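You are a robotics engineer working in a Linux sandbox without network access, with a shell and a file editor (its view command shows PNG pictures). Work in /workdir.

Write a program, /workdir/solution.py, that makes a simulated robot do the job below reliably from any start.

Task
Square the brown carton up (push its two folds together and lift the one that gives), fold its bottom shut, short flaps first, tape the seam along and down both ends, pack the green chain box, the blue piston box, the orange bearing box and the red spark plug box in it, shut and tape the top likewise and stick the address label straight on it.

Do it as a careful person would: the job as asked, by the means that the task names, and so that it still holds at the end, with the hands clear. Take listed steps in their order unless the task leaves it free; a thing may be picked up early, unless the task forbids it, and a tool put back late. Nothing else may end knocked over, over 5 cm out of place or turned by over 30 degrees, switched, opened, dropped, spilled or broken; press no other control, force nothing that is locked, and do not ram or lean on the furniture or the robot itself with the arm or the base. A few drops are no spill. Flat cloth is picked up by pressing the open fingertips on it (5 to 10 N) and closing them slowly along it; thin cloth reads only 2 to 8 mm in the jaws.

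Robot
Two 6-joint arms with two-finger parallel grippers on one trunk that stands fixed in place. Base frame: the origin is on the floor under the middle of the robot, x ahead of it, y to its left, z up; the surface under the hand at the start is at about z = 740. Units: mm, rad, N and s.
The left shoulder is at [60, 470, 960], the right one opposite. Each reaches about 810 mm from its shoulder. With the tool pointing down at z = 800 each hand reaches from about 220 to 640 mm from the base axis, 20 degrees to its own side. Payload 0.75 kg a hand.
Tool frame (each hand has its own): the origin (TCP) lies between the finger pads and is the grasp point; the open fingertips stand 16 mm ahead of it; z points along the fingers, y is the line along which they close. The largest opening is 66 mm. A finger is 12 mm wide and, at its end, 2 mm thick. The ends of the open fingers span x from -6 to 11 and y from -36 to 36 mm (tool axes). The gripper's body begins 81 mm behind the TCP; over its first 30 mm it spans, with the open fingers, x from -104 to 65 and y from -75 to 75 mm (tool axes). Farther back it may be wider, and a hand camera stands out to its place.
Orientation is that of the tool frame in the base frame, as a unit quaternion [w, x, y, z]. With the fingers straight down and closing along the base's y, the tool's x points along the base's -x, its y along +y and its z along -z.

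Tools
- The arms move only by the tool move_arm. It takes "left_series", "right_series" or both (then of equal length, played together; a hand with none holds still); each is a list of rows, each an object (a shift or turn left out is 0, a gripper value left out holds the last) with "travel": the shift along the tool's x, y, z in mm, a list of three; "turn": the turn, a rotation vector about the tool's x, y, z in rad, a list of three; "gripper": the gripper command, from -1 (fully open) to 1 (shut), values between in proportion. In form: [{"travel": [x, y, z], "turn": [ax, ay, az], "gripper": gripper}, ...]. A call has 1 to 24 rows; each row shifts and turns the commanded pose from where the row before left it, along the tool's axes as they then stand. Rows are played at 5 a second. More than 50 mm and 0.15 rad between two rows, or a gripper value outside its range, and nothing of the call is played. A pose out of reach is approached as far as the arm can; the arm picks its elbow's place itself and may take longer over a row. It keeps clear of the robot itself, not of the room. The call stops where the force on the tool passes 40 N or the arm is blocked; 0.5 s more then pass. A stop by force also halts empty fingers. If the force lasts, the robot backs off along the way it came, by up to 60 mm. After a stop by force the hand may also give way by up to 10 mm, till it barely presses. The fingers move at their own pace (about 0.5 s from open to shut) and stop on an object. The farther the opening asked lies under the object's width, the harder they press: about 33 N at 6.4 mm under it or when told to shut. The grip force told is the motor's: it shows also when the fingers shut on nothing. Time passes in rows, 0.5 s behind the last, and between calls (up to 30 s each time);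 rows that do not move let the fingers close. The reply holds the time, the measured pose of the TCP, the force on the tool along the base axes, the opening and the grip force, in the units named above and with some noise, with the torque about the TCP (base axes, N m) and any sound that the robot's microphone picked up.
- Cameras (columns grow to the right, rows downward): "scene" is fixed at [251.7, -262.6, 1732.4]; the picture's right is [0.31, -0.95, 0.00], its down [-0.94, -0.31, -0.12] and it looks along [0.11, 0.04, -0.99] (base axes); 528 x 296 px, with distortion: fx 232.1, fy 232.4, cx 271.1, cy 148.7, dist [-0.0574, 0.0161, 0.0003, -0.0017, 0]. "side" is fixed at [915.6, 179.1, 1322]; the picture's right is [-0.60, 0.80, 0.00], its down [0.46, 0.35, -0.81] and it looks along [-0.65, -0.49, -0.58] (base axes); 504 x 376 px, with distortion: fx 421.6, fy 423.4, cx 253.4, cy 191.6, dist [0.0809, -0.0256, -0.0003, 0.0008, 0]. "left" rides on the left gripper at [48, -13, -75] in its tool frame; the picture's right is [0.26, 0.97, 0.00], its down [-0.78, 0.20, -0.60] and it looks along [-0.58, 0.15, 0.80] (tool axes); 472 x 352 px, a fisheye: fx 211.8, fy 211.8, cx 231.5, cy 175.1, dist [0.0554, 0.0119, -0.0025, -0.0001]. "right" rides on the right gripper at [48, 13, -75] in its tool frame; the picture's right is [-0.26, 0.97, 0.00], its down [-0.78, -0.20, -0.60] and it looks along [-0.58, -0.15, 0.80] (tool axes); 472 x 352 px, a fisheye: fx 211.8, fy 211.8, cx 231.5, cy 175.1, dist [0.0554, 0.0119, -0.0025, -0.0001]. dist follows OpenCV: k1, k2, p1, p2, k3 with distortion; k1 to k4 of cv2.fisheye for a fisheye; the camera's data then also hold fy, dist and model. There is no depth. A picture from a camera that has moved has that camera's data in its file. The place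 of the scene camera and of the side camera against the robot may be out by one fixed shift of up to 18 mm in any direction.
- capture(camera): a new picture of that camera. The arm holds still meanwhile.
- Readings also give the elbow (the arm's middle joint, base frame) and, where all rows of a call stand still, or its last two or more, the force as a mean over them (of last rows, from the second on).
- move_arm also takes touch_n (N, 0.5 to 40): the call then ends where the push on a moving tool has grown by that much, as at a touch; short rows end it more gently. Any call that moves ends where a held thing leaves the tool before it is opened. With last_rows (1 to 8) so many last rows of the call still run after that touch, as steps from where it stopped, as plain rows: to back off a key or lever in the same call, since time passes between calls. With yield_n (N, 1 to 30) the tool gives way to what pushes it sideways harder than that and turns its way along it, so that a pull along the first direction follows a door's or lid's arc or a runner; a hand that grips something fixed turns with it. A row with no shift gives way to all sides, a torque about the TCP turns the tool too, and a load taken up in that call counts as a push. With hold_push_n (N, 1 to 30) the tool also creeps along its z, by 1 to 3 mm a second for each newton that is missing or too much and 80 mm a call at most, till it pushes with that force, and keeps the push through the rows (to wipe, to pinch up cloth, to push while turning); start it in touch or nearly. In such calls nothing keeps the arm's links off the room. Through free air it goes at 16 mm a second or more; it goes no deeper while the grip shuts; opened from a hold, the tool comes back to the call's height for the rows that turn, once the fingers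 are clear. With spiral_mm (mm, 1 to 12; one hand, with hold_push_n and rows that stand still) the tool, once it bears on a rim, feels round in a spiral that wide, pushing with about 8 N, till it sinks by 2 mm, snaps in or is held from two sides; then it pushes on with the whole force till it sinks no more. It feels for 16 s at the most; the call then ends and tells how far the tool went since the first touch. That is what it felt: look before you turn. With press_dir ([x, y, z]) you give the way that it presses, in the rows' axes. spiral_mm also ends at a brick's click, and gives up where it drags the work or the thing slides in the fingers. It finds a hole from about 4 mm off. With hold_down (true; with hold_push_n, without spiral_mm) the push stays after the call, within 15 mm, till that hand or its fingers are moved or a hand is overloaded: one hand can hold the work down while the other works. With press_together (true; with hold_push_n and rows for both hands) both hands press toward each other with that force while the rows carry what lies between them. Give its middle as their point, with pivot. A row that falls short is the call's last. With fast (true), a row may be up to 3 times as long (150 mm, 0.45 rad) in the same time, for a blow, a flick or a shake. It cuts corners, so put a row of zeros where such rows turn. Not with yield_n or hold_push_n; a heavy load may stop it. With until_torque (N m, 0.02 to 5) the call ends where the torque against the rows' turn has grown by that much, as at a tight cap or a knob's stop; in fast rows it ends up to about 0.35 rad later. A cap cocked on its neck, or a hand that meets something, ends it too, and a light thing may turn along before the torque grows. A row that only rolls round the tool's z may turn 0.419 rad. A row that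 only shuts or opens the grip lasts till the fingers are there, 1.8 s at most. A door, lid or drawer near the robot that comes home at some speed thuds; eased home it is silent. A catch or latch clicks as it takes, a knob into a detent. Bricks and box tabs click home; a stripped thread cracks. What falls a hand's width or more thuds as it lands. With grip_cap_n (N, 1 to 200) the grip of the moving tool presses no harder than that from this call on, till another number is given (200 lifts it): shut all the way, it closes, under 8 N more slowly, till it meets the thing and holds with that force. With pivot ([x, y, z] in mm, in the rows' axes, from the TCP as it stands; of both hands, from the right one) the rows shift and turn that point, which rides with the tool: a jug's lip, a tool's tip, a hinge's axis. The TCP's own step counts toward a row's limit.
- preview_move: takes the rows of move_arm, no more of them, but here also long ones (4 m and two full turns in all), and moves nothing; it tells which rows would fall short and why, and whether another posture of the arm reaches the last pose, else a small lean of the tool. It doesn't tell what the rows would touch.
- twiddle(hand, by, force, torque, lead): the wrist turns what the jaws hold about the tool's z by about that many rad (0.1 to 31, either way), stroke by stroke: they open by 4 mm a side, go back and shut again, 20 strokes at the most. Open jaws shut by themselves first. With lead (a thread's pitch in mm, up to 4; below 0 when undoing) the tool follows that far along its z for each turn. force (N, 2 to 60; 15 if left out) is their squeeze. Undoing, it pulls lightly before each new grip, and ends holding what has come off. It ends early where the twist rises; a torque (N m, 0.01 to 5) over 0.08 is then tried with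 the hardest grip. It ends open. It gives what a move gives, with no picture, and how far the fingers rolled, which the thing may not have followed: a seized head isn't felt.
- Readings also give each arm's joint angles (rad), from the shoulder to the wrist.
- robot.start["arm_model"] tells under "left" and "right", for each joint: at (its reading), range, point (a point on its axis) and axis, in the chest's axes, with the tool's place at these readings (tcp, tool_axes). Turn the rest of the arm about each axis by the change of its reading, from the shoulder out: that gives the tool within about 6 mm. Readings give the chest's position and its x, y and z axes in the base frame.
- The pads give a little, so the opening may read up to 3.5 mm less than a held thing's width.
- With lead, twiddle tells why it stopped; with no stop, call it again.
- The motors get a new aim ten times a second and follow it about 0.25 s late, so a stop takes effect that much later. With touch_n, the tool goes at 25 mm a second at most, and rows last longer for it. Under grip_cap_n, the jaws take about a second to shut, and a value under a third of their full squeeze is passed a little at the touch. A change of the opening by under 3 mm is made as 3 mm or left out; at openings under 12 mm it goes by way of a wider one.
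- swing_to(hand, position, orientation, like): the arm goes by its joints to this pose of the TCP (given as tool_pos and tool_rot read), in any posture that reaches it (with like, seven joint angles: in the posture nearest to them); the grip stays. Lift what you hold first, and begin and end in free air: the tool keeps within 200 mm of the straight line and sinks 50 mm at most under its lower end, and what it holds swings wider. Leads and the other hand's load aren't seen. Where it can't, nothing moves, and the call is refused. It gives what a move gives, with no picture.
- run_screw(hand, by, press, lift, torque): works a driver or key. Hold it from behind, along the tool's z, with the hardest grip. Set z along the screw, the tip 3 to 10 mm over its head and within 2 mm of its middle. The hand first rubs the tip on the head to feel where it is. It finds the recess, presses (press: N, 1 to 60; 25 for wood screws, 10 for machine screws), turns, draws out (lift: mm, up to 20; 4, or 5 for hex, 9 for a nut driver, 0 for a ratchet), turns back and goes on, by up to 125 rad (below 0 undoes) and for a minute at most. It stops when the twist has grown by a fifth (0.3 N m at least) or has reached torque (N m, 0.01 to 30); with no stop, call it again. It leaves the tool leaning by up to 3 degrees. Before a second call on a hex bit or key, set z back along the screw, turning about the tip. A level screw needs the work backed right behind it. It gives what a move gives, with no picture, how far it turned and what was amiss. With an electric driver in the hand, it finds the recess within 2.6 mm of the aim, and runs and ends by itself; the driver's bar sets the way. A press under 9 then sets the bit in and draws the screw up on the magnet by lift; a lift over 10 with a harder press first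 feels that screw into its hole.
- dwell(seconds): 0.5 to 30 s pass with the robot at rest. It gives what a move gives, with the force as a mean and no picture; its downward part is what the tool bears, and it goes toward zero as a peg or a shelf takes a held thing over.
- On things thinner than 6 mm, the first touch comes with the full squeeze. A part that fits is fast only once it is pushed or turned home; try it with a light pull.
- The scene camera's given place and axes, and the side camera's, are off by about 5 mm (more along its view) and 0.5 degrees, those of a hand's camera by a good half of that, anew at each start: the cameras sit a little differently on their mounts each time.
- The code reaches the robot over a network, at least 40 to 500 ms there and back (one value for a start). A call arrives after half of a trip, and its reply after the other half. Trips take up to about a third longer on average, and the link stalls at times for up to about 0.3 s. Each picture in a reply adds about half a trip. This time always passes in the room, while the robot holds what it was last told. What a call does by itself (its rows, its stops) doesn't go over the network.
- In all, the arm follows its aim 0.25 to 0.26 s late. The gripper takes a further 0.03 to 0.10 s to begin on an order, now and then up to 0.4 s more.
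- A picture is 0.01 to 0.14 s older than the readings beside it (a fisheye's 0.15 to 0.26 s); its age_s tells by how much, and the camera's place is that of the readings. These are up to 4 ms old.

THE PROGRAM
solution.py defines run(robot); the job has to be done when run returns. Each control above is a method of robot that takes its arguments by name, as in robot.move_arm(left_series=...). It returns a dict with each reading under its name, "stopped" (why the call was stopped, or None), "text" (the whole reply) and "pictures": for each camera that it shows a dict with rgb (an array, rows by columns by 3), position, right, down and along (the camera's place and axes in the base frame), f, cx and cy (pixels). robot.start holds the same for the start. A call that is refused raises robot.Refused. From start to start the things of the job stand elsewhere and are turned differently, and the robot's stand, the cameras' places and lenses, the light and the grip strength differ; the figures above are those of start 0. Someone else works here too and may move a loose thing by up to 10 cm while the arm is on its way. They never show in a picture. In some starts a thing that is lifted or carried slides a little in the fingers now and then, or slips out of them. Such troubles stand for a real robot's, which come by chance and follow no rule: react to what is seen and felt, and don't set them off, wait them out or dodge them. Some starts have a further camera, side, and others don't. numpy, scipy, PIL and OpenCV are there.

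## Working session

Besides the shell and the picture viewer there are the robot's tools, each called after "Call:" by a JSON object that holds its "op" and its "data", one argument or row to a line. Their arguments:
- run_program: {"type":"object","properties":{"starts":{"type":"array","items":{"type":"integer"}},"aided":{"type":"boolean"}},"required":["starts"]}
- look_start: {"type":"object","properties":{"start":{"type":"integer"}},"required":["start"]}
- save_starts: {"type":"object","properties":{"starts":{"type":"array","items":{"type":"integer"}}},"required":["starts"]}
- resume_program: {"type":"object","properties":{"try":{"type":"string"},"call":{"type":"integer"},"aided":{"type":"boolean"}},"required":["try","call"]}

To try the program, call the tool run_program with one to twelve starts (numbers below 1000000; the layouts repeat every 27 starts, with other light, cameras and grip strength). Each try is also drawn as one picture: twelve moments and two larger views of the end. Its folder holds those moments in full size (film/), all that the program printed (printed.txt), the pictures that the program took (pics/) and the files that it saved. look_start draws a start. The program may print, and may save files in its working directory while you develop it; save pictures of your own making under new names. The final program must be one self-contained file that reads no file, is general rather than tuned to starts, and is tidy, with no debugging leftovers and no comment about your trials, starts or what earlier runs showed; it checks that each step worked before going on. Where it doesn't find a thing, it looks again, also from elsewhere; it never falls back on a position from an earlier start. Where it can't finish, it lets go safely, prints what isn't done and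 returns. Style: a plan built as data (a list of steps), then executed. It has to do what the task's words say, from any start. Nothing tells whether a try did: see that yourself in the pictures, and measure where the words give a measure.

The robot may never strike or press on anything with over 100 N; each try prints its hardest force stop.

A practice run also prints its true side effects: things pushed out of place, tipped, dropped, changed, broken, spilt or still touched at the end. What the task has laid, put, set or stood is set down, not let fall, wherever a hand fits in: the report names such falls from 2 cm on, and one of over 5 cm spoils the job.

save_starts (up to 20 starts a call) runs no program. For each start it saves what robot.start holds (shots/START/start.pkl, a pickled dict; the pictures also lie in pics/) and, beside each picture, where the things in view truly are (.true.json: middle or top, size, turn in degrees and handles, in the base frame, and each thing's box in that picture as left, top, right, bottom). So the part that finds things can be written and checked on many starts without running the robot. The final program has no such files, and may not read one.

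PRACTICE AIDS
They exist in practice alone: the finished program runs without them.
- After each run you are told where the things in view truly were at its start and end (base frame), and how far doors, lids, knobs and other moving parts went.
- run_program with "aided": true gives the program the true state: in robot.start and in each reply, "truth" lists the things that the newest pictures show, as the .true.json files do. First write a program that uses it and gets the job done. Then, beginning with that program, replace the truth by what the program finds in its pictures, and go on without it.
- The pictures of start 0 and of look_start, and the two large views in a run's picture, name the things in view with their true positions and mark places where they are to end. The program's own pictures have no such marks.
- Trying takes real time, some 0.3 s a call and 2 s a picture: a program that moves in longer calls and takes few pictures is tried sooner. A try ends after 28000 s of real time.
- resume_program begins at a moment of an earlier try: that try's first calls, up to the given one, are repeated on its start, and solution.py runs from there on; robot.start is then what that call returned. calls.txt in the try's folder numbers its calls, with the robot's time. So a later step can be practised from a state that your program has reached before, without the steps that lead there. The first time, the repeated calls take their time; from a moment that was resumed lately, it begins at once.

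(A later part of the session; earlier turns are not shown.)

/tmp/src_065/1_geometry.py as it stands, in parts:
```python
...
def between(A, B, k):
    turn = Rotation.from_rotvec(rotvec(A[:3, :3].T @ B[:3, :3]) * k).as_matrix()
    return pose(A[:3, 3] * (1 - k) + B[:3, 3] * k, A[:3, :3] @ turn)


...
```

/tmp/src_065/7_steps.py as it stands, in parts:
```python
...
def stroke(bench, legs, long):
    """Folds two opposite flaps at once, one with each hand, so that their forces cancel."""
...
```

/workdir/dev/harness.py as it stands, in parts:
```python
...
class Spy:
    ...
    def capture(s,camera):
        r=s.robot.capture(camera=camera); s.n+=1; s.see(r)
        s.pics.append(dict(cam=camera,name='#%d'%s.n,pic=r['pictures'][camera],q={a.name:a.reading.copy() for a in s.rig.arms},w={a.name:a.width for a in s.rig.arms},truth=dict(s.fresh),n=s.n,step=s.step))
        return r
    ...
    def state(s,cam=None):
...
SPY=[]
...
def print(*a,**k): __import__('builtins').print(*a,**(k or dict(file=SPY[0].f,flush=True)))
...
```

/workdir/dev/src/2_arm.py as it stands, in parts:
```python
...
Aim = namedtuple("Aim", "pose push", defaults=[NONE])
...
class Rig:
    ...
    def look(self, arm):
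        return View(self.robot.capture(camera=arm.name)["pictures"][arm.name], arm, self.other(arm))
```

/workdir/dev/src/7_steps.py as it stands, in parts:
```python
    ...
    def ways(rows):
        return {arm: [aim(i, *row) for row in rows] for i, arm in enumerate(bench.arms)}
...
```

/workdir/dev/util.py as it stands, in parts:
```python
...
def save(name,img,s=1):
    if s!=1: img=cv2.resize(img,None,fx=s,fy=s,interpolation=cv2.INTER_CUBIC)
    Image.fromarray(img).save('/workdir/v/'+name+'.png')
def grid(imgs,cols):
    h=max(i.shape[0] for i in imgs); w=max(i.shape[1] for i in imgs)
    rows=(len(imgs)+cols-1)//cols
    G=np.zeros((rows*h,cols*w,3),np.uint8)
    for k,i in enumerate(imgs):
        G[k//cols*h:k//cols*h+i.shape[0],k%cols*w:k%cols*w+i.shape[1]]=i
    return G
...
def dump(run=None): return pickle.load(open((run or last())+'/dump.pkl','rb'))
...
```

```bash
cd /workdir; for s in 82 83 94; do grep -A14 "== fold the top long" runs/076_start$s/log.txt | grep -E "^#|T#" | cut -c1-150 | head -7; done; cat > /tmp/v1.py <<'EOF'
from off import *
import util
d=util.dump('/workdir/runs/076_start82'); ps=[p for p in d['pics'] if 393<p['n']<420]
print([(p['n'],p['cam']) for p in ps])
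ims=[]
for p in ps:
    im=p['pic']['rgb']
    if p['cam']=='scene' and p['n']>400: ims.append(cv2.resize(im[70:180,170:320],(472,352),interpolation=cv2.INTER_CUBIC))
    elif p['cam']!='scene': ims.append(cv2.resize(im,(472,352)))
util.save('a',util.grid(ims[:6],3))
EOF
dev/py /tmp/v1.py
```

```text
#399 881s L [441   4 924] e[-3 -4 -4] w44.1 f11 R [ 320 -219  980] e[-2  2  0] w43.7 f2
#400 884s L [442   5 925] e[-3 -3 -3] w44.1 f11 R [ 331 -223  929] e[0 1 1] w43.7 f4
#401 888s L [439 -57 898] e[0 0 0] w44.3 f7 R [ 385 -137  906] e[0 0 0] w44.1 f6 stopped in row 18 (right hand): the force on the tool passed its limi
   T#402 pic111 BB:90 BT:2 BW:91 FB:90 FT:12 LT:86 LW:88 RT:71 RW:88 | carton [365, -165, 792] y139.0 t90 | inside [412, -111, 748] y139.0 tNone
#404 890s L [438 -56 897] e[-1  1 -1] w44.7 f8 R [ 384 -138  904] e[-1 -1 -2] w47.5 f8
#405 891s L [436 -58 898] e[-2 -1  0] w64.9 f9 R [ 385 -138  903] e[ 0 -1 -3] w65.9 f10
#406 893s L [433 -60 986] e[-5 -4 -1] w64.7 f7
#370 821s L [452   1 933] e[ 2 -3  5] w43.8 f5 R [ 317 -221  981] e[-4  0  1] w43.8 f5
#371 823s L [452   2 933] e[ 2 -2  5] w43.8 f3 R [ 327 -223  930] e[-3  1  2] w43.8 f4
#372 829s L [404 -97 875] e[18  3 19] p[ 0  0 -9] w43.2 f25 R [ 388 -124  857] e[-6 -5  2] p[ 0  0 -9] w40.0 f24
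#373 831s L [410 -65 947] e[ 1 -2 -6] w43.8 f6 R [ 367 -156  951] e[-4  1 -3] w43.8 f6
#374 834s L [ 340  -19 1007] e[ 2 -1 -4] w65.8 f6 R [ 348 -179 1027] e[-1 -2  0] w65.8 f9
   T#377 pic103 BB:90 BT:26 BW:91 FT:46 LT:87 LW:88 RB:89 RT:85 RW:88 | carton [355, -175, 792] y149.0 t90 | inside [391, -113, 748] y149.0 tNone
#379 839s L [ 342  -19 1009] e[ 2 -1  2] w65.8 f16 R [ 345 -179 1028] e[-3 -1  0] w65.8 f11
#354 729s L [443  11 924] e[-1 -1 -3] w44.1 f15 R [ 325 -220  978] e[-1 -2 -2] w44.1 f3
#355 732s L [443  11 926] e[-1 -1 -2] w44.1 f13 R [ 336 -223  928] e[ 0 -1  0] w44.1 f4
#356 737s L [409 -88 881] e[24  7 25] p[ 0  0 -9] w46.4 f35 R [ 398 -118  860] e[ 3 -3  5] p[ 0  0 -9] w41.4 f18
#357 739s L [404 -58 947] e[-2 -1 -7] w44.1 f7 R [ 375 -151  950] e[ 1  2 -4] w44.1 f7
#358 742s L [ 339  -12 1010] e[ 2  1 -1] w66.1 f5 R [ 351 -175 1026] e[ 2 -2 -1] w66.1 f10
   T#361 pic99 BB:90 BT:8 BW:91 FT:46 LT:88 LW:88 RB:89 RT:84 RW:88 | carton [348, -183, 792] y152.0 t90 | inside [382, -119, 748] y152.0 tNone
#363 748s L [ 340  -12 1012] e[0 0 2] w66.1 f3 R [ 351 -176 1025] e[ 0 -1 -1] w66.1 f11
[(395, 'right'), (396, 'left'), (397, 'scene'), (402, 'scene'), (403, 'side'), (411, 'right'), (412, 'left'), (416, 'scene'), (417, 'side')]
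```

View /workdir/v/a.png

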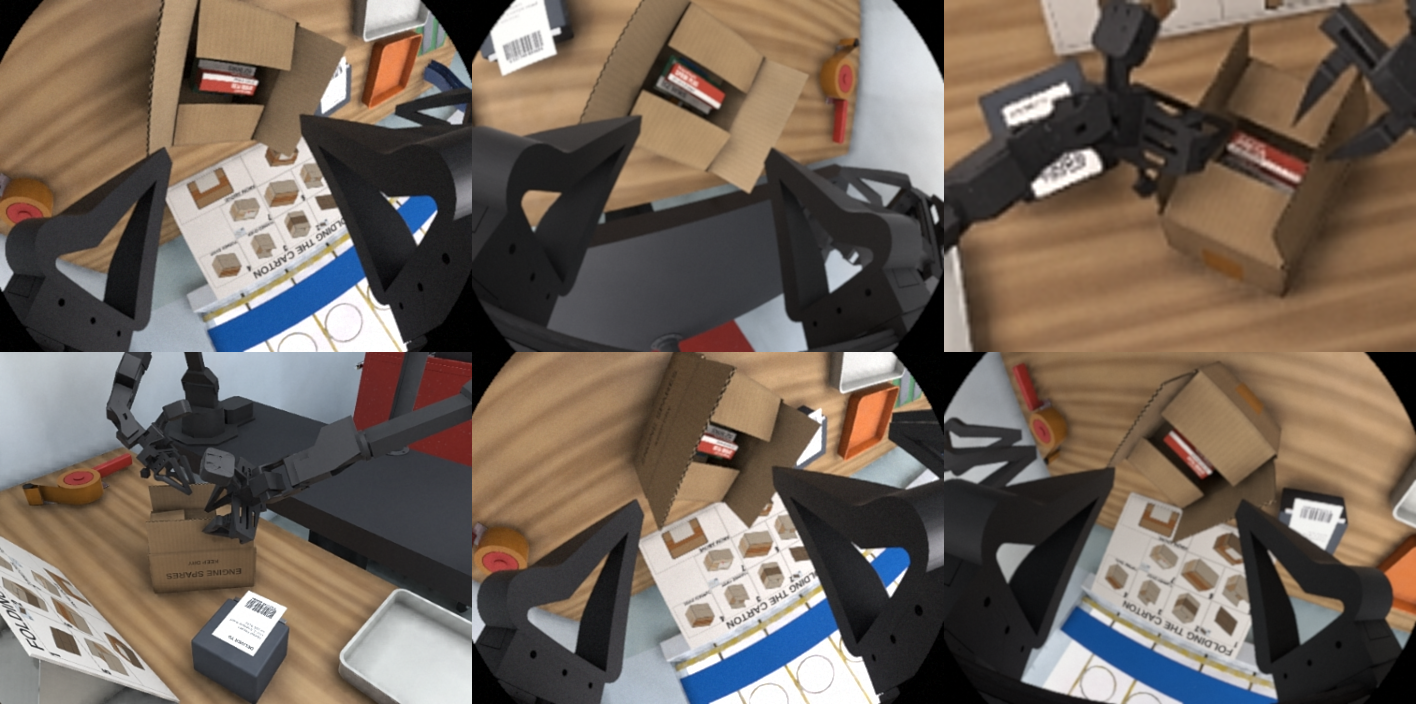

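```bash
cd /workdir; grep -nE "^#[0-9]+ [0-9]+s L|^==" runs/076_start81/log.txt | cut -c1-120 | sed -n '8,52p' | sed 's/ R \[.*//'; cat > dev/patch.py <<'EOF'
_fold=fold
def fold(bench, stroke):
    if stroke.jaws>=0: return _fold(bench,stroke)
    spy=SPY[0]; mv=bench.move
    def move(ways,*a,**k):
        if k.get('settle')==0: return mv(ways,*a,**k)
        for i in range(len(ways[bench.left])):
            if i>=3: mv({a:between(a.goal,w[i].pose,0.5) and None or Aim(between(a.goal,w[i].pose,0.5),(w[i].push+a.push)/2) for a,w in ways.items()} if 0 else {a:Aim(between(a.goal,w[i].pose,0.5),(w[i].push+a.push)/2) for a,w in ways.items()},step=11); spy.state('scene')
            mv({a:w[i] for a,w in ways.items()},step=11); spy.state('scene')
            if i>=5 and 'side' in spy.start['pictures']: spy.capture('side')
        bench.rig.look(bench.left); bench.rig.look(bench.right)
    bench.move=move
    try: _fold(bench,stroke)
    finally: bench.move=mv
EOF
dev/build "STOP='fold the top long'"; grep -B1 "== fold the top long" runs/076_start94/log.txt | head -1;  grep -B1 "== fold the top short" runs/076_start94/log.txt | head -1
```

```text
17:== clear a place to work (3 min)
18:#21 54s L [351  89 849] e[ 4  4 -1] w66.1 f4
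21:#23 56s L [350  89 790] e[4 4 0] w46.1 f4
22:#24 58s L [350  88 746] e[4 3 1] w46.1 f4
23:#25 60s L [349  89 744] e[ 4  4 -1] w22.9 f6
24:#26 62s L [348  91 798] e[ 2  6 -7] w22.9 f6
25:#27 64s L [313 144 786] e[ 3  3 -3] w22.9 f11
26:#28 66s L [314 145 745] e[4 5 1] w22.9 f8
27:#29 67s L [314 146 744] e[4 5 0] w45.8 f5
28:#30 68s L [315 144 811] e[ 5  4 -3] w45.8 f6
29:#31 78s L [372   3 846] e[4 3 0] w65.8 f15
32:#33 80s L [393   0 791] e[5 2 1] w65.8 f15
33:#34 82s L [408   1 747] e[5 4 0] w65.8 f15
34:#35 84s L [409  -1 748] e[6 2 1] w45.2 f15
35:#36 86s L [404   2 802] e[ 5  4 -4] w45.2 f11
36:#37 88s L [411  64 788] e[ 1  4 -5] w45.2 f15
37:#38 90s L [415  65 749] e[5 5 1] w45.2 f5
38:#39 92s L [415  64 749] e[5 4 1] w66.1 f3
39:#40 93s L [392  72 811] e[ 4  3 -3] w66.1 f13
40:#41 129s L [ 320  330 1026] e[-1  0  2] w66.1 f6
41:#42 130s L [ 320  330 1026] e[-1  0  2] w66.1 f5
53:== bring the flat carton within reach (7 min)
54:#54 153s L [ 255 -221  871] e[ 5  3 -2] w66.1 f22
56:#57 162s L [ 321  328 1027] e[ 1 -2  3] w66.1 f9
62:#63 179s L [ 399 -113  891] e[ 2  3 -2] w66.1 f22
66:== square the carton up (8 min)
67:#68 188s L [380 -27 771] e[ 2  3 -8] w66.1 f17
68:#69 190s L [380 -26 746] e[3 5 7] p[ 0  0 -4] w66.1 f31
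69:#70 192s L [387 -36 747] e[6 5 2] w66.1 f14
70:#71 193s L [386 -38 746] e[5 4 2] w66.1 f15
71:#72 195s L [385 -38 745] e[4 3 1] p[  6 -18  -2] w65.8 f23
72:#73 200s L [385 -39 746] e[4 3 1] p[  4 -11  -2] w65.8 f10
73:#74 204s L [388 -39 751] e[7 3 5] p[ 2 -5 -1] w66.1 f4
74:#75 207s L [388 -39 751] e[6 3 5] w66.1 f2
75:#76 208s L [374  -5 806] e[ 6 -1  1] w66.1 f13
76:#77 212s L [357 -98 949] e[ 6 -8  5] w66.1 f8
80:== stand it on its top flaps (10 min)
81:#82 222s L [ 326  317 1046] e[  6 -13  22] w66.1 f9
82:#83 223s L [ 326  317 1046] e[  6 -13  22] w66.1 f9
91:#92 244s L [ 310 -102 1059] e[  5 -15   0] w66.1 f16
95:== bend it past square (11 min)
96:#97 253s L [ 327 -119 1009] e[  4 -12  -1] w44.1 f7
97:#98 254s L [ 327 -119 1009] e[  4 -12  -1] w44.1 f6
98:#99 256s L [ 328 -121  960] e[  4 -14   9] w43.8 f17
99:#100 258s L [ 327 -119  953] e[  3 -12   3] w2.3 f8
2418 solution.py
   -> resume at 353
   -> resume at 341
```

```bash
cd /workdir; ls; ls dev dev/src; wc -l dev/src/*; cat dev/patch.py
```

```text
dev
pics
runs
shots
solution.py
start0
v
dev:
__pycache__
bot.py
build
c48.pkl
cal.pkl
cal.py
dry.py
dry2.py
ed.py
exp_flip.py
give.py
harness.py
ident.py
ident2.py
l
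lay.pkl
lay.py
lib.py
loc.py
map.py
mklay.py
mkloc.py
off.py
patch.py
py
ref.pkl
ref.py
s
src
sum
survey_test.py
t
t1.py
t2.py
t3.py
t4.py
t5.py
t6.py
t7.py
t8.py
tapes
tloc.py
truecam.pkl
truecam.py
util.py
vis.py

dev/src:
1_geometry.py
2_arm.py
3_view.py
4_things.py
5_carton.py
6_room.py
7_steps.py
8_plan.py
   167 dev/src/1_geometry.py
   248 dev/src/2_arm.py
   319 dev/src/3_view.py
   141 dev/src/4_things.py
   137 dev/src/5_carton.py
   261 dev/src/6_room.py
   883 dev/src/7_steps.py
    82 dev/src/8_plan.py
  2238 total
_fold=fold
def fold(bench, stroke):
    if stroke.jaws>=0: return _fold(bench,stroke)
    spy=SPY[0]; mv=bench.move
    def move(ways,*a,**k):
        if k.get('settle')==0: return mv(ways,*a,**k)
        for i in range(len(ways[bench.left])):
            if i>=3: mv({a:between(a.goal,w[i].pose,0.5) and None or Aim(between(a.goal,w[i].pose,0.5),(w[i].push+a.push)/2) for a,w in ways.items()} if 0 else {a:Aim(between(a.goal,w[i].pose,0.5),(w[i].push+a.push)/2) for a,w in ways.items()},step=11); spy.state('scene')
            mv({a:w[i] for a,w in ways.items()},step=11); spy.state('scene')
            if i>=5 and 'side' in spy.start['pictures']: spy.capture('side')
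        bench.rig.look(bench.left); bench.rig.look(bench.right)
    bench.move=move
    try: _fold(bench,stroke)
    finally: bench.move=mv
```

```bash
cd /workdir; cat dev/src/7_steps.py
```

```text
# ---------------------------------------------------------------- steps: finding things and handling boxes

def level(T):
    """The pose on the table that lies under this one."""
    return on_table(*T[:2, 3], bearing(T[:3, 0]))


def station_at(edge):
    """Where the carton is to stand so that both arms reach it, if the table's front edge lies so far off."""
    beyond = max(0, edge - 292)
    return on_table(385 + beyond, -110 + 0.35 * beyond, 150 - 0.14 * beyond)


def survey(bench):
    """Calibrates both arms on pictures of the table, and finds everything on it."""
    views = bench.sweep()
    for arm in bench.arms:
        learn_camera(arm, views)
    calibration = Calibration(bench.arms, views)
    calibration.refine((12, 6, 3, 1.5))
    for thing in bench.loose:
        thing.find(views, taken=bench.taken(thing))
    calibration.refine((3, 2, 1.5, 1), [thing.solids()[0] for thing in bench.loose[1:] if thing.pose is not None])
    for arm in bench.arms:
        arm.aim = arm.reading + arm.zero
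    bench.edge = table_edge(views)
    bench.spots = table_spots(views, bench.edge)
    if not bench.leaflet.find(views):
        bench.leaflet.pose = on_table(bench.edge + 390, -140, 0)
    lost = [t for t in bench.loose if t.pose is None or not t.find(views, 15, bench.taken(t))]
    if lost:
        views = bench.sweep(50)
        for thing in lost:
            require(thing.find(views, taken=bench.taken(thing)), "the %s is not to be seen" % thing.name)
    bench.station = station_at(bench.edge)


def approach(bench, arm, thing, hold, distance):
    """Brings the open hand before a thing and makes sure of its place. hold() is the tool's pose in its frame."""
    for _ in range(4):
        grasp = hold()
        bench.travel({arm: back(thing.pose @ grasp, distance)}, OPEN)
        if bench.confirm(thing, [bench.rig.look(arm)]):
            return grasp
    raise Trouble("the %s does not stay in its place" % thing.name)


def holds(box, tilt, offset=0):
    """The ways to take a box from above, in its frame; its middle lies by the offset along the tool's x."""
    height = box.parts[0][1][2]
    for turn, sense in product(range(0, 360, box.period), (1, -1) if tilt else (1,)):
        toward = heading(turn)
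        yield tip((max(5, height - 26) + tilt / 10) * Z - offset * toward, leaning(toward, tilt), x=sense * toward)


def width_of(box):
    return 2 * box.parts[0][1][1]


def jaws_for(box):
    return min(OPEN, width_of(box) + 22)


def room_to_take(bench, arm, box, T):
    """How much room an arm has to take a box, or to leave it, with its tool at T."""
    way = [back(T, distance) for distance in (105, 0, 35, 70)] + [shift(T, 45 * Z)]
    room = ease(arm, way, bench.solids(box), jaws_for(box), Load())
    if room < 0:
        return room
    fingers = gaps(arm.balls(arm.solve(T), jaws_for(box))[:TIPS], bench.solids(box)[1:]).min()
    return min(room, 3 * fingers + 6)


def room_above(box, T, solids):
    """How much room a box has at T, and on its way up from there."""
    return gaps(np.vstack([filling(box.solids(shift(T, rise * Z)), 14) for rise in (0, 45, 90, 130)]), solids).min()


def pick(bench, arm, box, hold):
    """Takes a box off the table."""
    grasp = approach(bench, arm, box, hold, 105)
    T = box.pose @ grasp
    bench.move({arm: back(T, 45)}, {arm: jaws_for(box)}, step=20, settle=0)
    bench.move({arm: T}, step=9)
    bench.grip({arm: 0})
    require(any(abs(arm.width - size) < 5 for size in BOXES[box.name]), "the hand did not get the " + box.name)
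    bench.held[arm], arm.load = box, Load(filling(box.solids(inverse(grasp)), 14))
    box.grasp = shift(grasp, np.clip(arm.miss[2], -3, 6) * Z)
    exits = [shift(back(T, 15), 45 * Z + 20 * aside) for aside in (NONE, X, Y, -X, -Y)]
    exits = [T for T in exits if arm.solve(T) is not None] or [T]
    bench.move({arm: max(exits, key=lambda T: min(gaps(arm.balls(arm.solve(T)), bench.solids()[1:]).min(), 14))})
    require(arm.width > 14, "the %s slipped out of the hand" % box.name)


def release(bench, arm, opening):
    if arm.miss[2] > 14:
        bench.slide({arm: (arm.miss[2] - 4) * Z})
    bench.grip({arm: opening})
    arm.load = Load()
    bench.held.pop(arm, None)


def relay(bench, box, near, suits):
    """Moves a box, with whichever hand can, to the spot nearest to a point where it suits."""
    def placing(takes):
        solids = bench.solids(box)[1:]
        spots = bench.spots[gaps(np.pad(bench.spots + 15 * Z, ((0, 0), (0, 1))), solids) > width_of(box) / 2 + 14]
        for spot in spots[np.argsort(norm(spots - near))]:
            for (arm, hold), swing in product(takes, (0, -30, 30, -70, 70)):
                lean = bearing(-hold[:3, 2] if hold[2, 2] > -0.99 else hold[:3, 0])
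                place = on_table(*spot[:2], bearing(arm.shoulder - spot) + swing - lean)
                if (room_above(box, place, solids) > 16
                        and room_to_take(bench, arm, box, place @ hold) > 12 and suits(place)):
                    return arm, hold, place

    def plan(takes):
        rooms = [99 if box in bench.held.values() else room_to_take(bench, arm, box, box.pose @ hold)
                 for arm, hold in takes]
        for low, high in ((14, 999), (7, 14), (0, 7)):
            fitting = [take for take, room in zip(takes, rooms) if low < room <= high]
            found = fitting and placing(fitting)
            if found:
                return found
        raise Trouble("there is no place for the " + box.name)

    if box not in bench.held.values():
        options = [(arm, hold) for tilt in (0, 20, 32, 42, 52) for arm in bench.arms for hold in holds(box, tilt)]
        taker = plan(options)[0]
        pick(bench, taker, box, lambda: plan([option for option in options if option[0] is taker])[1])
    arm, hold, place = plan([(arm, box.grasp) for arm in bench.held])
    bench.travel({arm: shift(place @ hold, 45 * Z)})
    bench.move({arm: place @ hold}, step=9)
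    require(arm.width > 14, "the %s slipped out of the hand" % box.name)
    box.pose = level(arm.at @ inverse(hold))
    release(bench, arm, jaws_for(box))
    bench.move({arm: back(arm.goal, 70)}, step=18, settle=0)


def first_stand(bench):
    """Where the carton is stood up: the frame at the left end of its front wall."""
    return on_table(bench.station[0, 3] - 60, bench.station[1, 3] + 65, -90)


def clear_station(bench):
    """Moves boxes aside that lie where the carton is to be squared up or to stand."""
    zones = [solid(bench.station, (-LONG / 2, -SHORT / 2, -50), (LONG / 2, SHORT / 2, 99)),
             solid(first_stand(bench), (0, 0, -50), (310, SHORT, 99))]

    def room(box, T):
        return gaps(filling(box.solids(T), 8), zones).min()
    boxes = list(bench.boxes.values())
    in_way = [box for box in boxes if room(box, box.pose) < 12]
    others = [box for box in boxes if box not in in_way]
    course = drag_course(bench, in_way, others)
    in_way += [box for box in others if obstructs(bench, course[-1], box)]
    zones += [bench.flat.solids(T)[0] for T in course]
    for box in sorted(in_way, key=lambda box: -box.place[1]):
        relay(bench, box, box.place + 60 * Y - 30 * X,
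              lambda T: room(box, T) > 20 and not obstructs(bench, course[-1], box, T))


# ---------------------------------------------------------------- steps: squaring the carton up

def at_fold(flat, side, x, z, tilt, force=0, down=0):
    """Open fingertips against a fold of the flat carton; side is 1 for the fold that gives and -1 for the other."""
    outward = side * flat[:3, 0]
    T = tip(apply(flat, (x, 0, z)), leaning(outward, tilt), x=outward)
    return Aim(shift(T, 4 * T[:3, 0]), -force * outward - down * Z)


def beside(flat, z, down=0):
    """Both hands a little way off the folds."""
    return [at_fold(flat, side, 70 + side * 182, z, 20, down=down) for side in (-1, 1)]


def squeezing(flat, sinks=(0, 0)):
    """The legs of both hands' ways: to the folds, push, lift the one that gives, swing it up, and let it back."""
    def leg(z, tilt, x, height, force):
        return (at_fold(flat, -1, -100, z + sinks[0], tilt, force, force / 8),
                at_fold(flat, 1, x, height + sinks[1], 20, force))

    def arc(angle, tilt, force):
        return leg(2 + tilt / 12, tilt, 100 + 140 * cos(angle), 140 * sin(angle) - 4, force)
    return [[leg(3, 20, 240, 8, 0)], [leg(3, 20, 240, 8, 19)],
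            [leg(3, 20, 240, 21, 19), leg(3, 20, 237, 40, 19), arc(22, 20, 18), arc(30, 20, 15), arc(40, 20, 12)],
            [arc(50, 32, 7), arc(60, 45, 5), arc(75, 45, 5), arc(90, 45, 5)],
            [leg(6, 45, 150, 135, 0), leg(6, 45, 190, 135, 0)]]


def hooking(flat, shear=39):
    """The right hand's way under the upper bottom flap of the lying carton, and on up with it."""
    def hand(y, z, slope):
        T = pose((140 * cos(shear) + 5, y, z), axes(Y * cos(slope) - Z * sin(slope), x=X))
        return flat @ T
    top = 140 * sin(shear) + 2
    hook = [hand(-126, top + 50, 50), hand(-126, top + 13, 50), hand(-96, top + 14, 50)]
    return hook, [hand(-76, top + 42, 50), hand(-55, top + 72, 50)], [hand(-30, 262, 50), hand(-10, 272, 90)]


def workable(bench, flat, solids):
    """The least room that the hands have for squaring the carton and standing it up, if it lies so."""
    middle, near = apply(flat, (70, 0, 0))[0], apply(flat, [(-110, 0, 0), (250, 0, 0)])[:, 0].min()
    if min(middle - 60, near - 42) < bench.edge:
        return -99
    legs = sum(squeezing(flat), [beside(flat, 3)])
    rates = [lambda: ease(bench.left, [legs[i][0] for i in (0, 2, -1)], solids, OPEN, Load()),
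             lambda: ease(bench.right, [legs[i][1] for i in (0, 2, 4, 11)], solids, OPEN, Load()),
             lambda: ease(bench.right, sum(hooking(flat), []), solids, OPEN, Load()) + 4,
             lambda: gaps(filling(bench.flat.solids(flat), 20), solids[1:]).min() + 4,
             lambda: min(gaps(arm.balls(arm.solve(aim.pose), OPEN)[:TIPS], solids[1:]).min()
                         for arm, aim in zip(bench.arms, legs[0]))]
    least = 99
    for rate in rates:
        least = min(least, rate())
        if least < 0:
            break
    return least


def obstructs(bench, flat, box, T=None):
    """Whether a box would be in the way of the hands that square the carton up."""
    return workable(bench, flat, FIXTURES + box.solids(T)) < min(13, workable(bench, flat, FIXTURES))


def drag_course(bench, gone=(), movable=()):
    """The cheapest course on which to drag the flat carton to where it can be worked on. Moving a box costs, too."""
    start, outline = bench.flat.pose, filling(bench.flat.solids(pose()), 20)
    outline = outline[(np.abs(outline[:, :2] - (70, 0)) > (160, 110)).any(1)]
    middle, solids = apply(start, (70, 0, 0)), bench.solids(bench.flat, *gone)[1:]

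    def askew(node):
        return max(0, abs(wrap(bench.flat.turn + 8 * node[2] + 88)) - 20)
    queue, done, fixed = [(0, (0, 0, 0), 0, [])], set(), bench.solids(bench.flat, *gone, *movable)
    while queue and len(done) < 9000:
        cost, node, _, course = heapq.heappop(queue)
        if not node:
            return course
        if node in done:
            continue
        done.add(node)
        T = shift(about(middle, rz(8 * node[2])) @ start, (20 * node[0], 20 * node[1], 0))
        room = -99 if askew(node) else workable(bench, T, fixed)
        if room >= 4:
            extra = 120 * sum(obstructs(bench, T, box) for box in movable) + 20 * max(0, 13 - room)
            heapq.heappush(queue, (cost + extra, (), len(done), course + [T]))
        cost += 8 * max(0, 8 - gaps(moved(T, outline), solids).min()) - 2.5 * askew(node)
        for step in product((-1, 0, 1), repeat=3):
            following = tuple(np.add(node, step))
            if following not in done:
                entry = cost + 20 * norm(np.array(step)) + 2.5 * askew(following), following, len(done), course + [T]
                heapq.heappush(queue, entry)
    raise Trouble("there is no place to square the carton up")


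def find_flat(bench):
    views = bench.observe(apply(bench.flat.pose, (70, 0, 0)), bench.arms[::-1], 200)
    if not bench.flat.find(views, 130):
        bench.search(bench.flat)


def position_carton(bench):
    """Drags the flat carton under two fingertips until both hands can get at its folds."""
    arm, flat = bench.right, bench.flat
    for enough in (6, 3, 2, 1, 0):
        find_flat(bench)
        if workable(bench, flat.pose, bench.solids(flat)) > enough:
            return
        course, solids = drag_course(bench), bench.solids(flat)
        presses = [tip((100, 0, 8), leaning(toward, tilt), x=sense * toward)
                   for tilt in (0, 15, 30) for toward in (X, -Y, -X, Y) for sense in (1, -1)]
        press = best(presses, lambda P: ease(arm, [T @ P for T in course], solids, OPEN), what="drag the carton")
        bench.travel({arm: shift(course[0] @ press, 35 * Z), bench.left: bench.resting(bench.left)}, OPEN)
        bench.move({arm: [course[0] @ press, Aim(course[0] @ press, -8 * Z)]})
        bench.move({arm: [Aim(T @ press, -8 * Z) for T in course]}, step=9, turn=0.06)
        bench.move({arm: Aim(shift(arm.goal, -arm.miss * [1, 1, 0]), -8 * Z)})
        flat.pose = level(arm.at @ inverse(press))
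        bench.slide({arm: 50 * Z})
    raise Trouble("the carton did not come to lie within reach")


def square_up(bench):
    """Pushes the two folds together and lifts the one that gives, which must be met at half its height."""
    left, right = bench.arms
    flat = bench.flat.pose

    def follow(leg, step):
        bench.move(dict(zip(bench.arms, map(list, zip(*leg)))), step=step)
        return (right.miss - left.miss) @ flat[:3, 0]
    bench.travel(dict(zip(bench.arms, beside(flat, 40))), OPEN)
    follow([beside(flat, 0, 4)], 8)
    wanted = right.at[2, 3] + (3, 4.5, 2, 3)[bench.retry % 4]
    sinks = [np.clip(arm.miss[2] - 4.5, -7, 7) for arm in bench.arms]
    for _ in range(5):
        follow(squeezing(flat, sinks)[0], 5)
        if right.at[2, 3] > wanted - 0.7:
            break
        sinks[1] += min(wanted - right.at[2, 3], 2.5)
    _, push, lift, swing, let_back = squeezing(flat, sinks)
    require(follow(push, 5) > -22, "the fingertips slid over a fold")
    if follow(lift, 6) > 10:
        follow(lift[::-1] + push, 9)
        raise Trouble("the carton rose without opening")
    follow(swing, 9)
    follow(let_back, 9)
    bench.slide({left: 60 * Z - 40 * flat[:3, 0], right: 50 * Z + 30 * flat[:3, 0]}, step=20, settle=0)
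    bench.loose.remove(bench.flat)
    try:
        bench.locate(*[lying(flat, shear) for shear in (39, 35, 43, 30, 48, 4)])
        require(bench.carton.shear > 20, "the carton is still flat")
    except Trouble:
        bench.loose.append(bench.flat)
        bench.carton = None
        raise


def stand_up(bench):
    """Lifts the lying carton by a bottom flap and stands it on its top flaps."""
    arm, carton = bench.right, bench.carton
    if carton.stands:
< truncated lines 320-575 >
...-toward), -force * Z)
                for y, z, force in ((-80, 50, 0), (-50, 30, 0), (-50, 6, 0), (-50, 6, 18))]
    pressing = best([aside(rz(swing) @ -carton.across) for swing in (25, 32, 39, 46, 53)],
                    lambda way: ease(left, way, FIXTURES), what="hold the carton")
    bench.travel({left: on_seam(70, 90)}, OPEN)
    bench.move({left: [on_seam(70, 50), on_seam(70, 25, 10)]}, step=10, settle=0)
    bench.move({left: on_seam(70, 8, 18)}, {left: 50}, step=6)
    require(left.miss[2] < 12, "the long flaps did not go down")
    bench.carton = carton = carton.folded(90, 90)
    bench.travel({right: rolling(right, carton, HOVER)})
    bench.move({right: rolling(right, steer(bench), HOVER)})
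    track = steer(bench)
    sounds.clear()
    for leg in FAR_END:
        bench.move({right: rolling(right, track, leg)}, step=8)
    require("rip" in sounds, "the tape did not take on the far end")
    bench.move({right: rolling(right, track, FAR_CORNER)}, step=8)
    track = steer(bench)
    for row in SEAM:
        roll_pressing(bench, track, [row])
        track = steer(bench)
    bench.move({left: on_seam(85, 35)}, step=10, settle=0)
    bench.slide({left: 20 * carton.along - 120 * carton.across}, grips={left: 0}, step=25, settle=0)
    bench.travel({left: pressing[0]}, 0)
    bench.move({left: pressing[1:]})
    roll_down(bench, track)
    bench.move({left: pressing[0]}, step=15, settle=0)
    bench.rest(left)


def return_gun(bench):
    arm, gun, home = bench.right, bench.gun, bench.gun_place

    def lowering(place):
        """The gun's nose meets the table first, and then its handle comes down."""
        return [shift(place @ about((140, 0, 0), ry(35 * (1 - k))) @ between(GUN_HANGING, GUN_GRASP, k),
                      3 * k * Z - 6 * place[:3, 0]) for k in np.linspace(0, 1, 5)]
    if arm not in bench.held:
        take_gun(bench)
    places = [home @ pose(R=rz(twist)) for twist in (0, -4, 4, -8, 8, -12, 12)]
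    place = best(places, lambda T: ease(arm, lowering(T), FIXTURES, load=Load()), 7, "put the tape gun down")
    way = lowering(place)
    bench.travel({arm: shift(way[0], 110 * Z)})
    bench.move({arm: way[0]}, step=15)
    arm.load = arm.load._replace(weight=0)
    bench.move({arm: way[1:]})
    release(bench, arm, OPEN)
    gun.pose = place
    bench.slide({arm: 130 * Z}, step=22)
    bench.confirm(gun, [bench.rig.look(arm)])
    far, turn = apart(home, gun.pose)
    require(far < 32 and turn < 0.4, "the tape gun does not lie where it was")


def inspect_tape(bench):
    """Looks at the carton from both ends, and makes sure that the tape runs along the seam and down the ends."""
    carton = bench.carton
    views = [view for arm, end in ((bench.right, -1), (bench.left, 1))
             for view in bench.observe(carton.point(end * 100, 0, 0), [arm], 150, bearing(end * carton.along))]
    bench.carton = carton = likeliest(views, [carton]).carton
    parts = {"the far end": ([(-104, z) for z in range(-28, -5, 3)], views[:1]),
             "the seam": ([(x, 6) for x in range(-92, 93, 4)], views),
             "the near end": ([(104, z) for z in range(-28, -5, 3)], views[1:])}
    tape_cover(views, carton)
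    for name, (course, seeing) in parts.items():
        grid = np.array([[carton.point(x, y, z) for y in range(-16, 17, 2)] for x, z in course])
        cover = np.max([sample(view.looks("orange"), view.project(grid)).mean(1) for view in seeing], 0)
        require(np.sum(cover < 0.3) < 2, "tape is missing on " + name)


# ---------------------------------------------------------------- steps: turning over, packing and labelling

def turn_over(bench):
    """Clamps the carton between a fingertip and two, lifts it and rolls it upright about the clamp."""
    left, right = bench.arms
    if bench.carton.rim == ON_BOTTOM:
        return
    bench.locate(bench.carton)
    bench.coming = Carton(bench.station, rim=ON_BOTTOM)
    start = shift(bench.carton.pose, 106 * Z)
    high, end = shift(bench.station, 185 * Z) @ pose(R=rz(20)), shift(bench.station, 68 * Z)

    def roller(frame, roll, lead, gap=0):
        Q, slope = ry(-roll - lead), 30 * cos(roll)
        return frame @ tip((0, 74 + gap, 0), Q @ (-Y * cos(slope) - Z * sin(slope)), y=Q @ X)

    def room(lead):
        stages = [(start, 0), *[(high, roll) for roll in range(0, 181, 30)], (end, 180)]
        return ease(right, [roller(frame, roll, lead) for frame, roll in stages], FIXTURES, 60)
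    lead = best((10, 18, 26), room, what="turn the carton over")

    def hands(frame, roll, force=0, gap=0):
        across, toward = frame[:3, 1], heading(90)
        pivot = tip(apply(frame, (0, -74 - gap, 0)), leaning(toward, 55), x=toward)
        return Aim(pivot, force * across), Aim(roller(frame, roll, lead, gap), -force * across)

    def go(*stages, **manner):
        bench.move(dict(zip(bench.arms, map(list, zip(*[hands(*stage) for stage in stages])))), **manner)

    def clamped():
        span = apply(right.at, 16 * Z) - apply(left.at, 16 * Z)
        return abs(norm(span) - 148) < 14
    first = hands(shift(start, 15 * Z), 0, gap=45)
    left.opening = 0
    bench.travel({left: first[0]}, 0)
    bench.travel({right: first[1]}, 60)
    go((start, 0, 0, 20), (start, 0), (start, 0, 10), step=10, settle=2)
    go((shift(start, 60 * Z), 0, 10), (high, 0, 10), step=10)
    require(clamped(), "the hands did not get the carton between them")
    go(*[(high, roll, 10) for roll in range(15, 181, 15)], step=10)
    require(clamped(), "the carton slipped out from between the hands")
    go((shift(end, 50 * Z), 180, 10), (end, 180, 10), step=10)
    go((end, 180, 0), (shift(end, 10 * Z), 180, 0, 40), step=12, settle=0)
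    bench.locate(bench.coming)


def push_carton(bench, offset):
    """Pushes the open carton, from inside, to stand at an offset from the station."""
    arm = bench.right
    for _ in range(3):
        carton, target = bench.carton, shift(bench.station, offset)
        if norm(carton.pose[:3, 3] - target[:3, 3]) < 14 and apart(carton.pose, target)[1] < 0.12:
            return
        side = np.sign((target[:3, 3] - carton.pose[:3, 3]) @ carton.across)

        def course(sense):
            def hand(T, y, z):
                return T @ tip((0, side * y, z), leaning(-side * Y, 6), x=sense * Y)
            return [hand(carton.pose, 53, 175), hand(carton.pose, 53, 78), hand(carton.pose, 66, 78),
                    hand(target, 66, 78), hand(target, 57, 78), hand(target, 57, 175)]
        way = best([course(side), course(-side)], lambda way: ease(arm, way, bench.solids(carton), OPEN))
        bench.travel({arm: way[0]}, OPEN)
        bench.move({arm: way[1:3]}, step=14, settle=0)
        bench.move({arm: way[3:5]}, step=9)
        bench.move({arm: way[5]}, step=20, settle=0)
        bench.locate(replace(carton, pose=target))
    raise Trouble("the carton did not go where it was pushed")


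def lies_inside(carton, view, box):
    """Whether a view from above shows the box in the carton."""
    pixels, hue = view.project(apply(carton.pose, level_grid((-96, 97), (-66, 67), 60, 3))), box.name.split()[0]
    strong = sample(cv2.GaussianBlur(view.looks(hue), (0, 0), 1.5), pixels) > (0.35 if hue == "red" else 0.75)
    print('   inside %s %.0f'%(box.name,9*np.sum(strong & view.shows(pixels))))
    return 9 * np.sum(strong & view.shows(pixels)) > 0.08 * np.prod(BOXES[box.name][:2])


def pack(bench, name, turns, x, offset, floor):
    """Sets a box into the carton, its middle at x, with the tool's x axis at one of these turns."""
    arm, box = bench.right, bench.boxes[name]

    def taking(T):
        options = list(holds(box, 0, offset))
        rates = [room_to_take(bench, arm, box, T @ hold) for hold in options]
        near = [abs(wrap(bearing((T @ hold)[:3, 0]) - bearing(arm.shoulder - T[:3, 3]))) for hold in options]
        return max(zip(rates, options, near), key=lambda option: min(option[0], 12) - option[2] / 100)[:2]

    def hold():
        room, grasp = taking(box.pose)
        require(room > 0, "the %s has come to lie out of reach" % name)
        return grasp

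    def handy(T):
        return min(taking(T)[0], room_above(box, T, bench.carton.solids()) - 6)

    def setting():
        """The tool's poses over the carton, and with the box in its place."""
        carton, height = bench.carton, box.grasp[2, 3]
        options = [carton.pose @ pose((x, 0, floor + height + 3) - offset * heading(turn), axes(-Z, x=heading(turn)))
                   for turn in turns]
        options = [T for T in options if arm.solve(T) is not None]
        require(options, "the carton stands out of reach")
        T = min(options, key=lambda T: np.abs(arm.solve(T) - arm.aim).sum())
        return shift(T, (182 - floor) * Z), T
    if bench.retry and lies_inside(bench.carton, bench.observe(bench.carton.point(0, 0, 0), [arm], 170)[0], box):
        bench.loose.remove(box)
        return
    if handy(box.pose) < 8:
        relay(bench, box, bench.station[:3, 3] + 60 * Y, lambda T: handy(T) > 14)
    pick(bench, arm, box, hold)
    bench.travel({arm: setting()[0]})
    bench.check_carton(arm)
    above, T = setting()
    bench.travel({arm: above})
    bench.move({arm: T})
    require(arm.width > 14, "the %s slipped out of the hand" % name)
    require(arm.miss[2] < 10, "the %s did not go down into its place" % name)
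    release(bench, arm, arm.width + 11)
    bench.move({arm: shift(above, -15 * Z)}, step=16, settle=0)
    require(lies_inside(bench.carton, bench.rig.look(arm), box), "the %s is not to be seen in the carton" % name)
    bench.loose.remove(box)


def laying(carton, grasp, x, z):
    """The left tool's pose with the label lying along the carton's top, its held end at x and raised by z."""
    return pose(carton.point(x, 0, z), carton.pose[:3, :3] @ rz(180) @ ry(-10) @ grasp[:3, :3])


def on_feeder(view, label):
    """Whether a view shows the label still lying on its feeder."""
    pixels = view.project(apply(label.pose, level_grid((-25, 55), (-30, 31), label.height, 4)))
    print('   feeder %.2f'%sample(view.looks("white"), pixels).mean())
    return sample(view.looks("white"), pixels).mean() > 0.35


def take_label(bench):
    """Pinches the label's overhanging end with the left hand, and draws it off its feeder."""
    arm, label = bench.left, bench.label
    if arm in bench.held:
        return
    bench.locate(bench.carton)

    def room(grasp):
        T = label.pose @ grasp
        return min(ease(arm, [back(T, 90), T], bench.solids(label), 24),
                   ease(arm, [laying(bench.carton, grasp, 54, z) for z in (80, 12)], bench.solids(bench.carton), 0))
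    require(any(bench.confirm(label, bench.observe(apply(label.pose, (-20, 0, 75)), [arm], 130)) for _ in range(4)),
            "the label does not stay in its place")
    grasps = [pose((-57, 0, 77), rz(swing) @ axes(X * cos(30) - Z * sin(30), y=sense * Z))
              for swing in (0, -15, 15, -30) for sense in (1, -1)]
    label.grasp = best(grasps, room, what="take the label")
    T, inward = label.pose @ label.grasp, label.pose[:3, 0]
    bench.travel({arm: back(T, 90)}, OPEN)
    require(replace(label).find([bench.rig.look(arm)], 25), "the label is no longer where it was")
    bench.move({arm: shift(T, 3 * Z - 50 * inward)}, {arm: 24}, step=15)
    bench.move({arm: T}, step=10)
    bench.grip({arm: 0})
    bench.held[arm] = label
    bench.move({arm: [shift(T, rise * Z - out * inward) for rise, out in ((15, 30), (75, 90), (150, 90))]}, step=8)
    if on_feeder(bench.rig.look(arm), label):
        release(bench, arm, OPEN)
        raise Trouble("the hand did not get the label")


def stick_label(bench):
    """Lays the label on the carton with the left hand, where the right one presses it on."""
    left, right = bench.arms
    grasp = bench.label.grasp

    def dab(x, z, force=0):
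        along = bench.carton.along
        return Aim(tip(bench.carton.point(x, 0, z), leaning(-along, 15), x=along), -force * Z)
    bench.travel({left: laying(bench.carton, grasp, 54, 86)})
    bench.check_carton(left)
    carton = bench.carton
    bench.travel({left: laying(carton, grasp, 54, 86)})
    bench.move({left: laying(carton, grasp, 54, 12)}, step=8)
    bench.travel({right: dab(-35, 56)}, 45)
    bench.move({right: [dab(-35, 6), dab(-35, 6, 8)]}, step=10, settle=3)
    release(bench, left, 12)
    bench.move({left: laying(carton, grasp, 94, 18)}, step=6, settle=0)
    bench.slide({left: 40 * carton.along + 80 * Z}, step=20, settle=0)
    bench.rest(left)
    for x in (-50, -15, 10, 30, 48):
        bench.move({right: [shift(right.goal, 14 * Z), dab(x, 20), dab(x, 6, 8)]}, step=10, settle=2)
    bench.slide({right: 60 * Z}, step=20, settle=0)


def inspect_label(bench):
    views, label = bench.locate(bench.carton), stuck_label(ON_BOTTOM + 6)
    label.pose = bench.carton.pose
    require(label.find(views, 50), "the label is not to be seen on the carton")
    x, y, _ = apply(inverse(bench.carton.pose), label.place)
    turn = wrap(label.turn - bearing(bench.carton.along), 180)
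    print("The label lies %.0f mm along and %.0f mm across from the middle, turned by %.0f degrees." % (x, y, turn))
    require(abs(x) < 44 and abs(y) < 34 and abs(turn) < 8, "the label does not lie straight on the top")


def clear_hands(bench):
    bench.rest(*bench.arms)


# ---------------------------------------------------------------- steps: recovering

def withdraw(bench):
    """After a mishap: notes what has left the hands, lets go of card and backs off."""
    for arm, thing in list(bench.held.items()):
        if thing is not bench.label and (arm.emptied or arm.width < 10):
            thing.pose = on_table(*apply(arm.at, arm.load.balls[:, :3].mean(0))[:2], thing.turn)
            release(bench, arm, 30)
    free = [arm for arm in bench.arms if arm not in bench.held]
    bench.move({arm: arm.at for arm in bench.arms}, settle=0)
    bench.grip({arm: min(OPEN, arm.width + 20) for arm in free}, grip_cap_n=200)
    for arm in bench.arms:
        T = arm.goal
        home = unit((arm.shoulder - T[:3, 3]) * [1, 1, 0])
        ways = [shift(T, rise * Z + out * home) for rise, out in ((90, 0), (90, 30), (60, 40), (30, 50))]
        way = next((way for way in ways if ease(arm, [T, way], FIXTURES[1:]) > -1), None)
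        if way is not None and T[2, 3] < TABLE + 300 + 150 * (arm in bench.held):
            bench.move({arm: way}, step=15, settle=0)
    bench.rest(*free)


def empty_hands(bench):
    """Puts down the gun or a box. The label stays in the hand, as it would stick."""
    for thing in list(bench.held.values()):
        if thing is bench.gun:
            return_gun(bench)
        elif thing is not bench.label:
            relay(bench, thing, thing.place, lambda T: True)


def refind_carton(bench):
    carton = bench.carton
    if carton:
        sprung = [carton.folded(long=48)] if min(carton.long) > 80 else []
        bench.locate(carton, *sprung, *filter(None, [bench.coming]))
```

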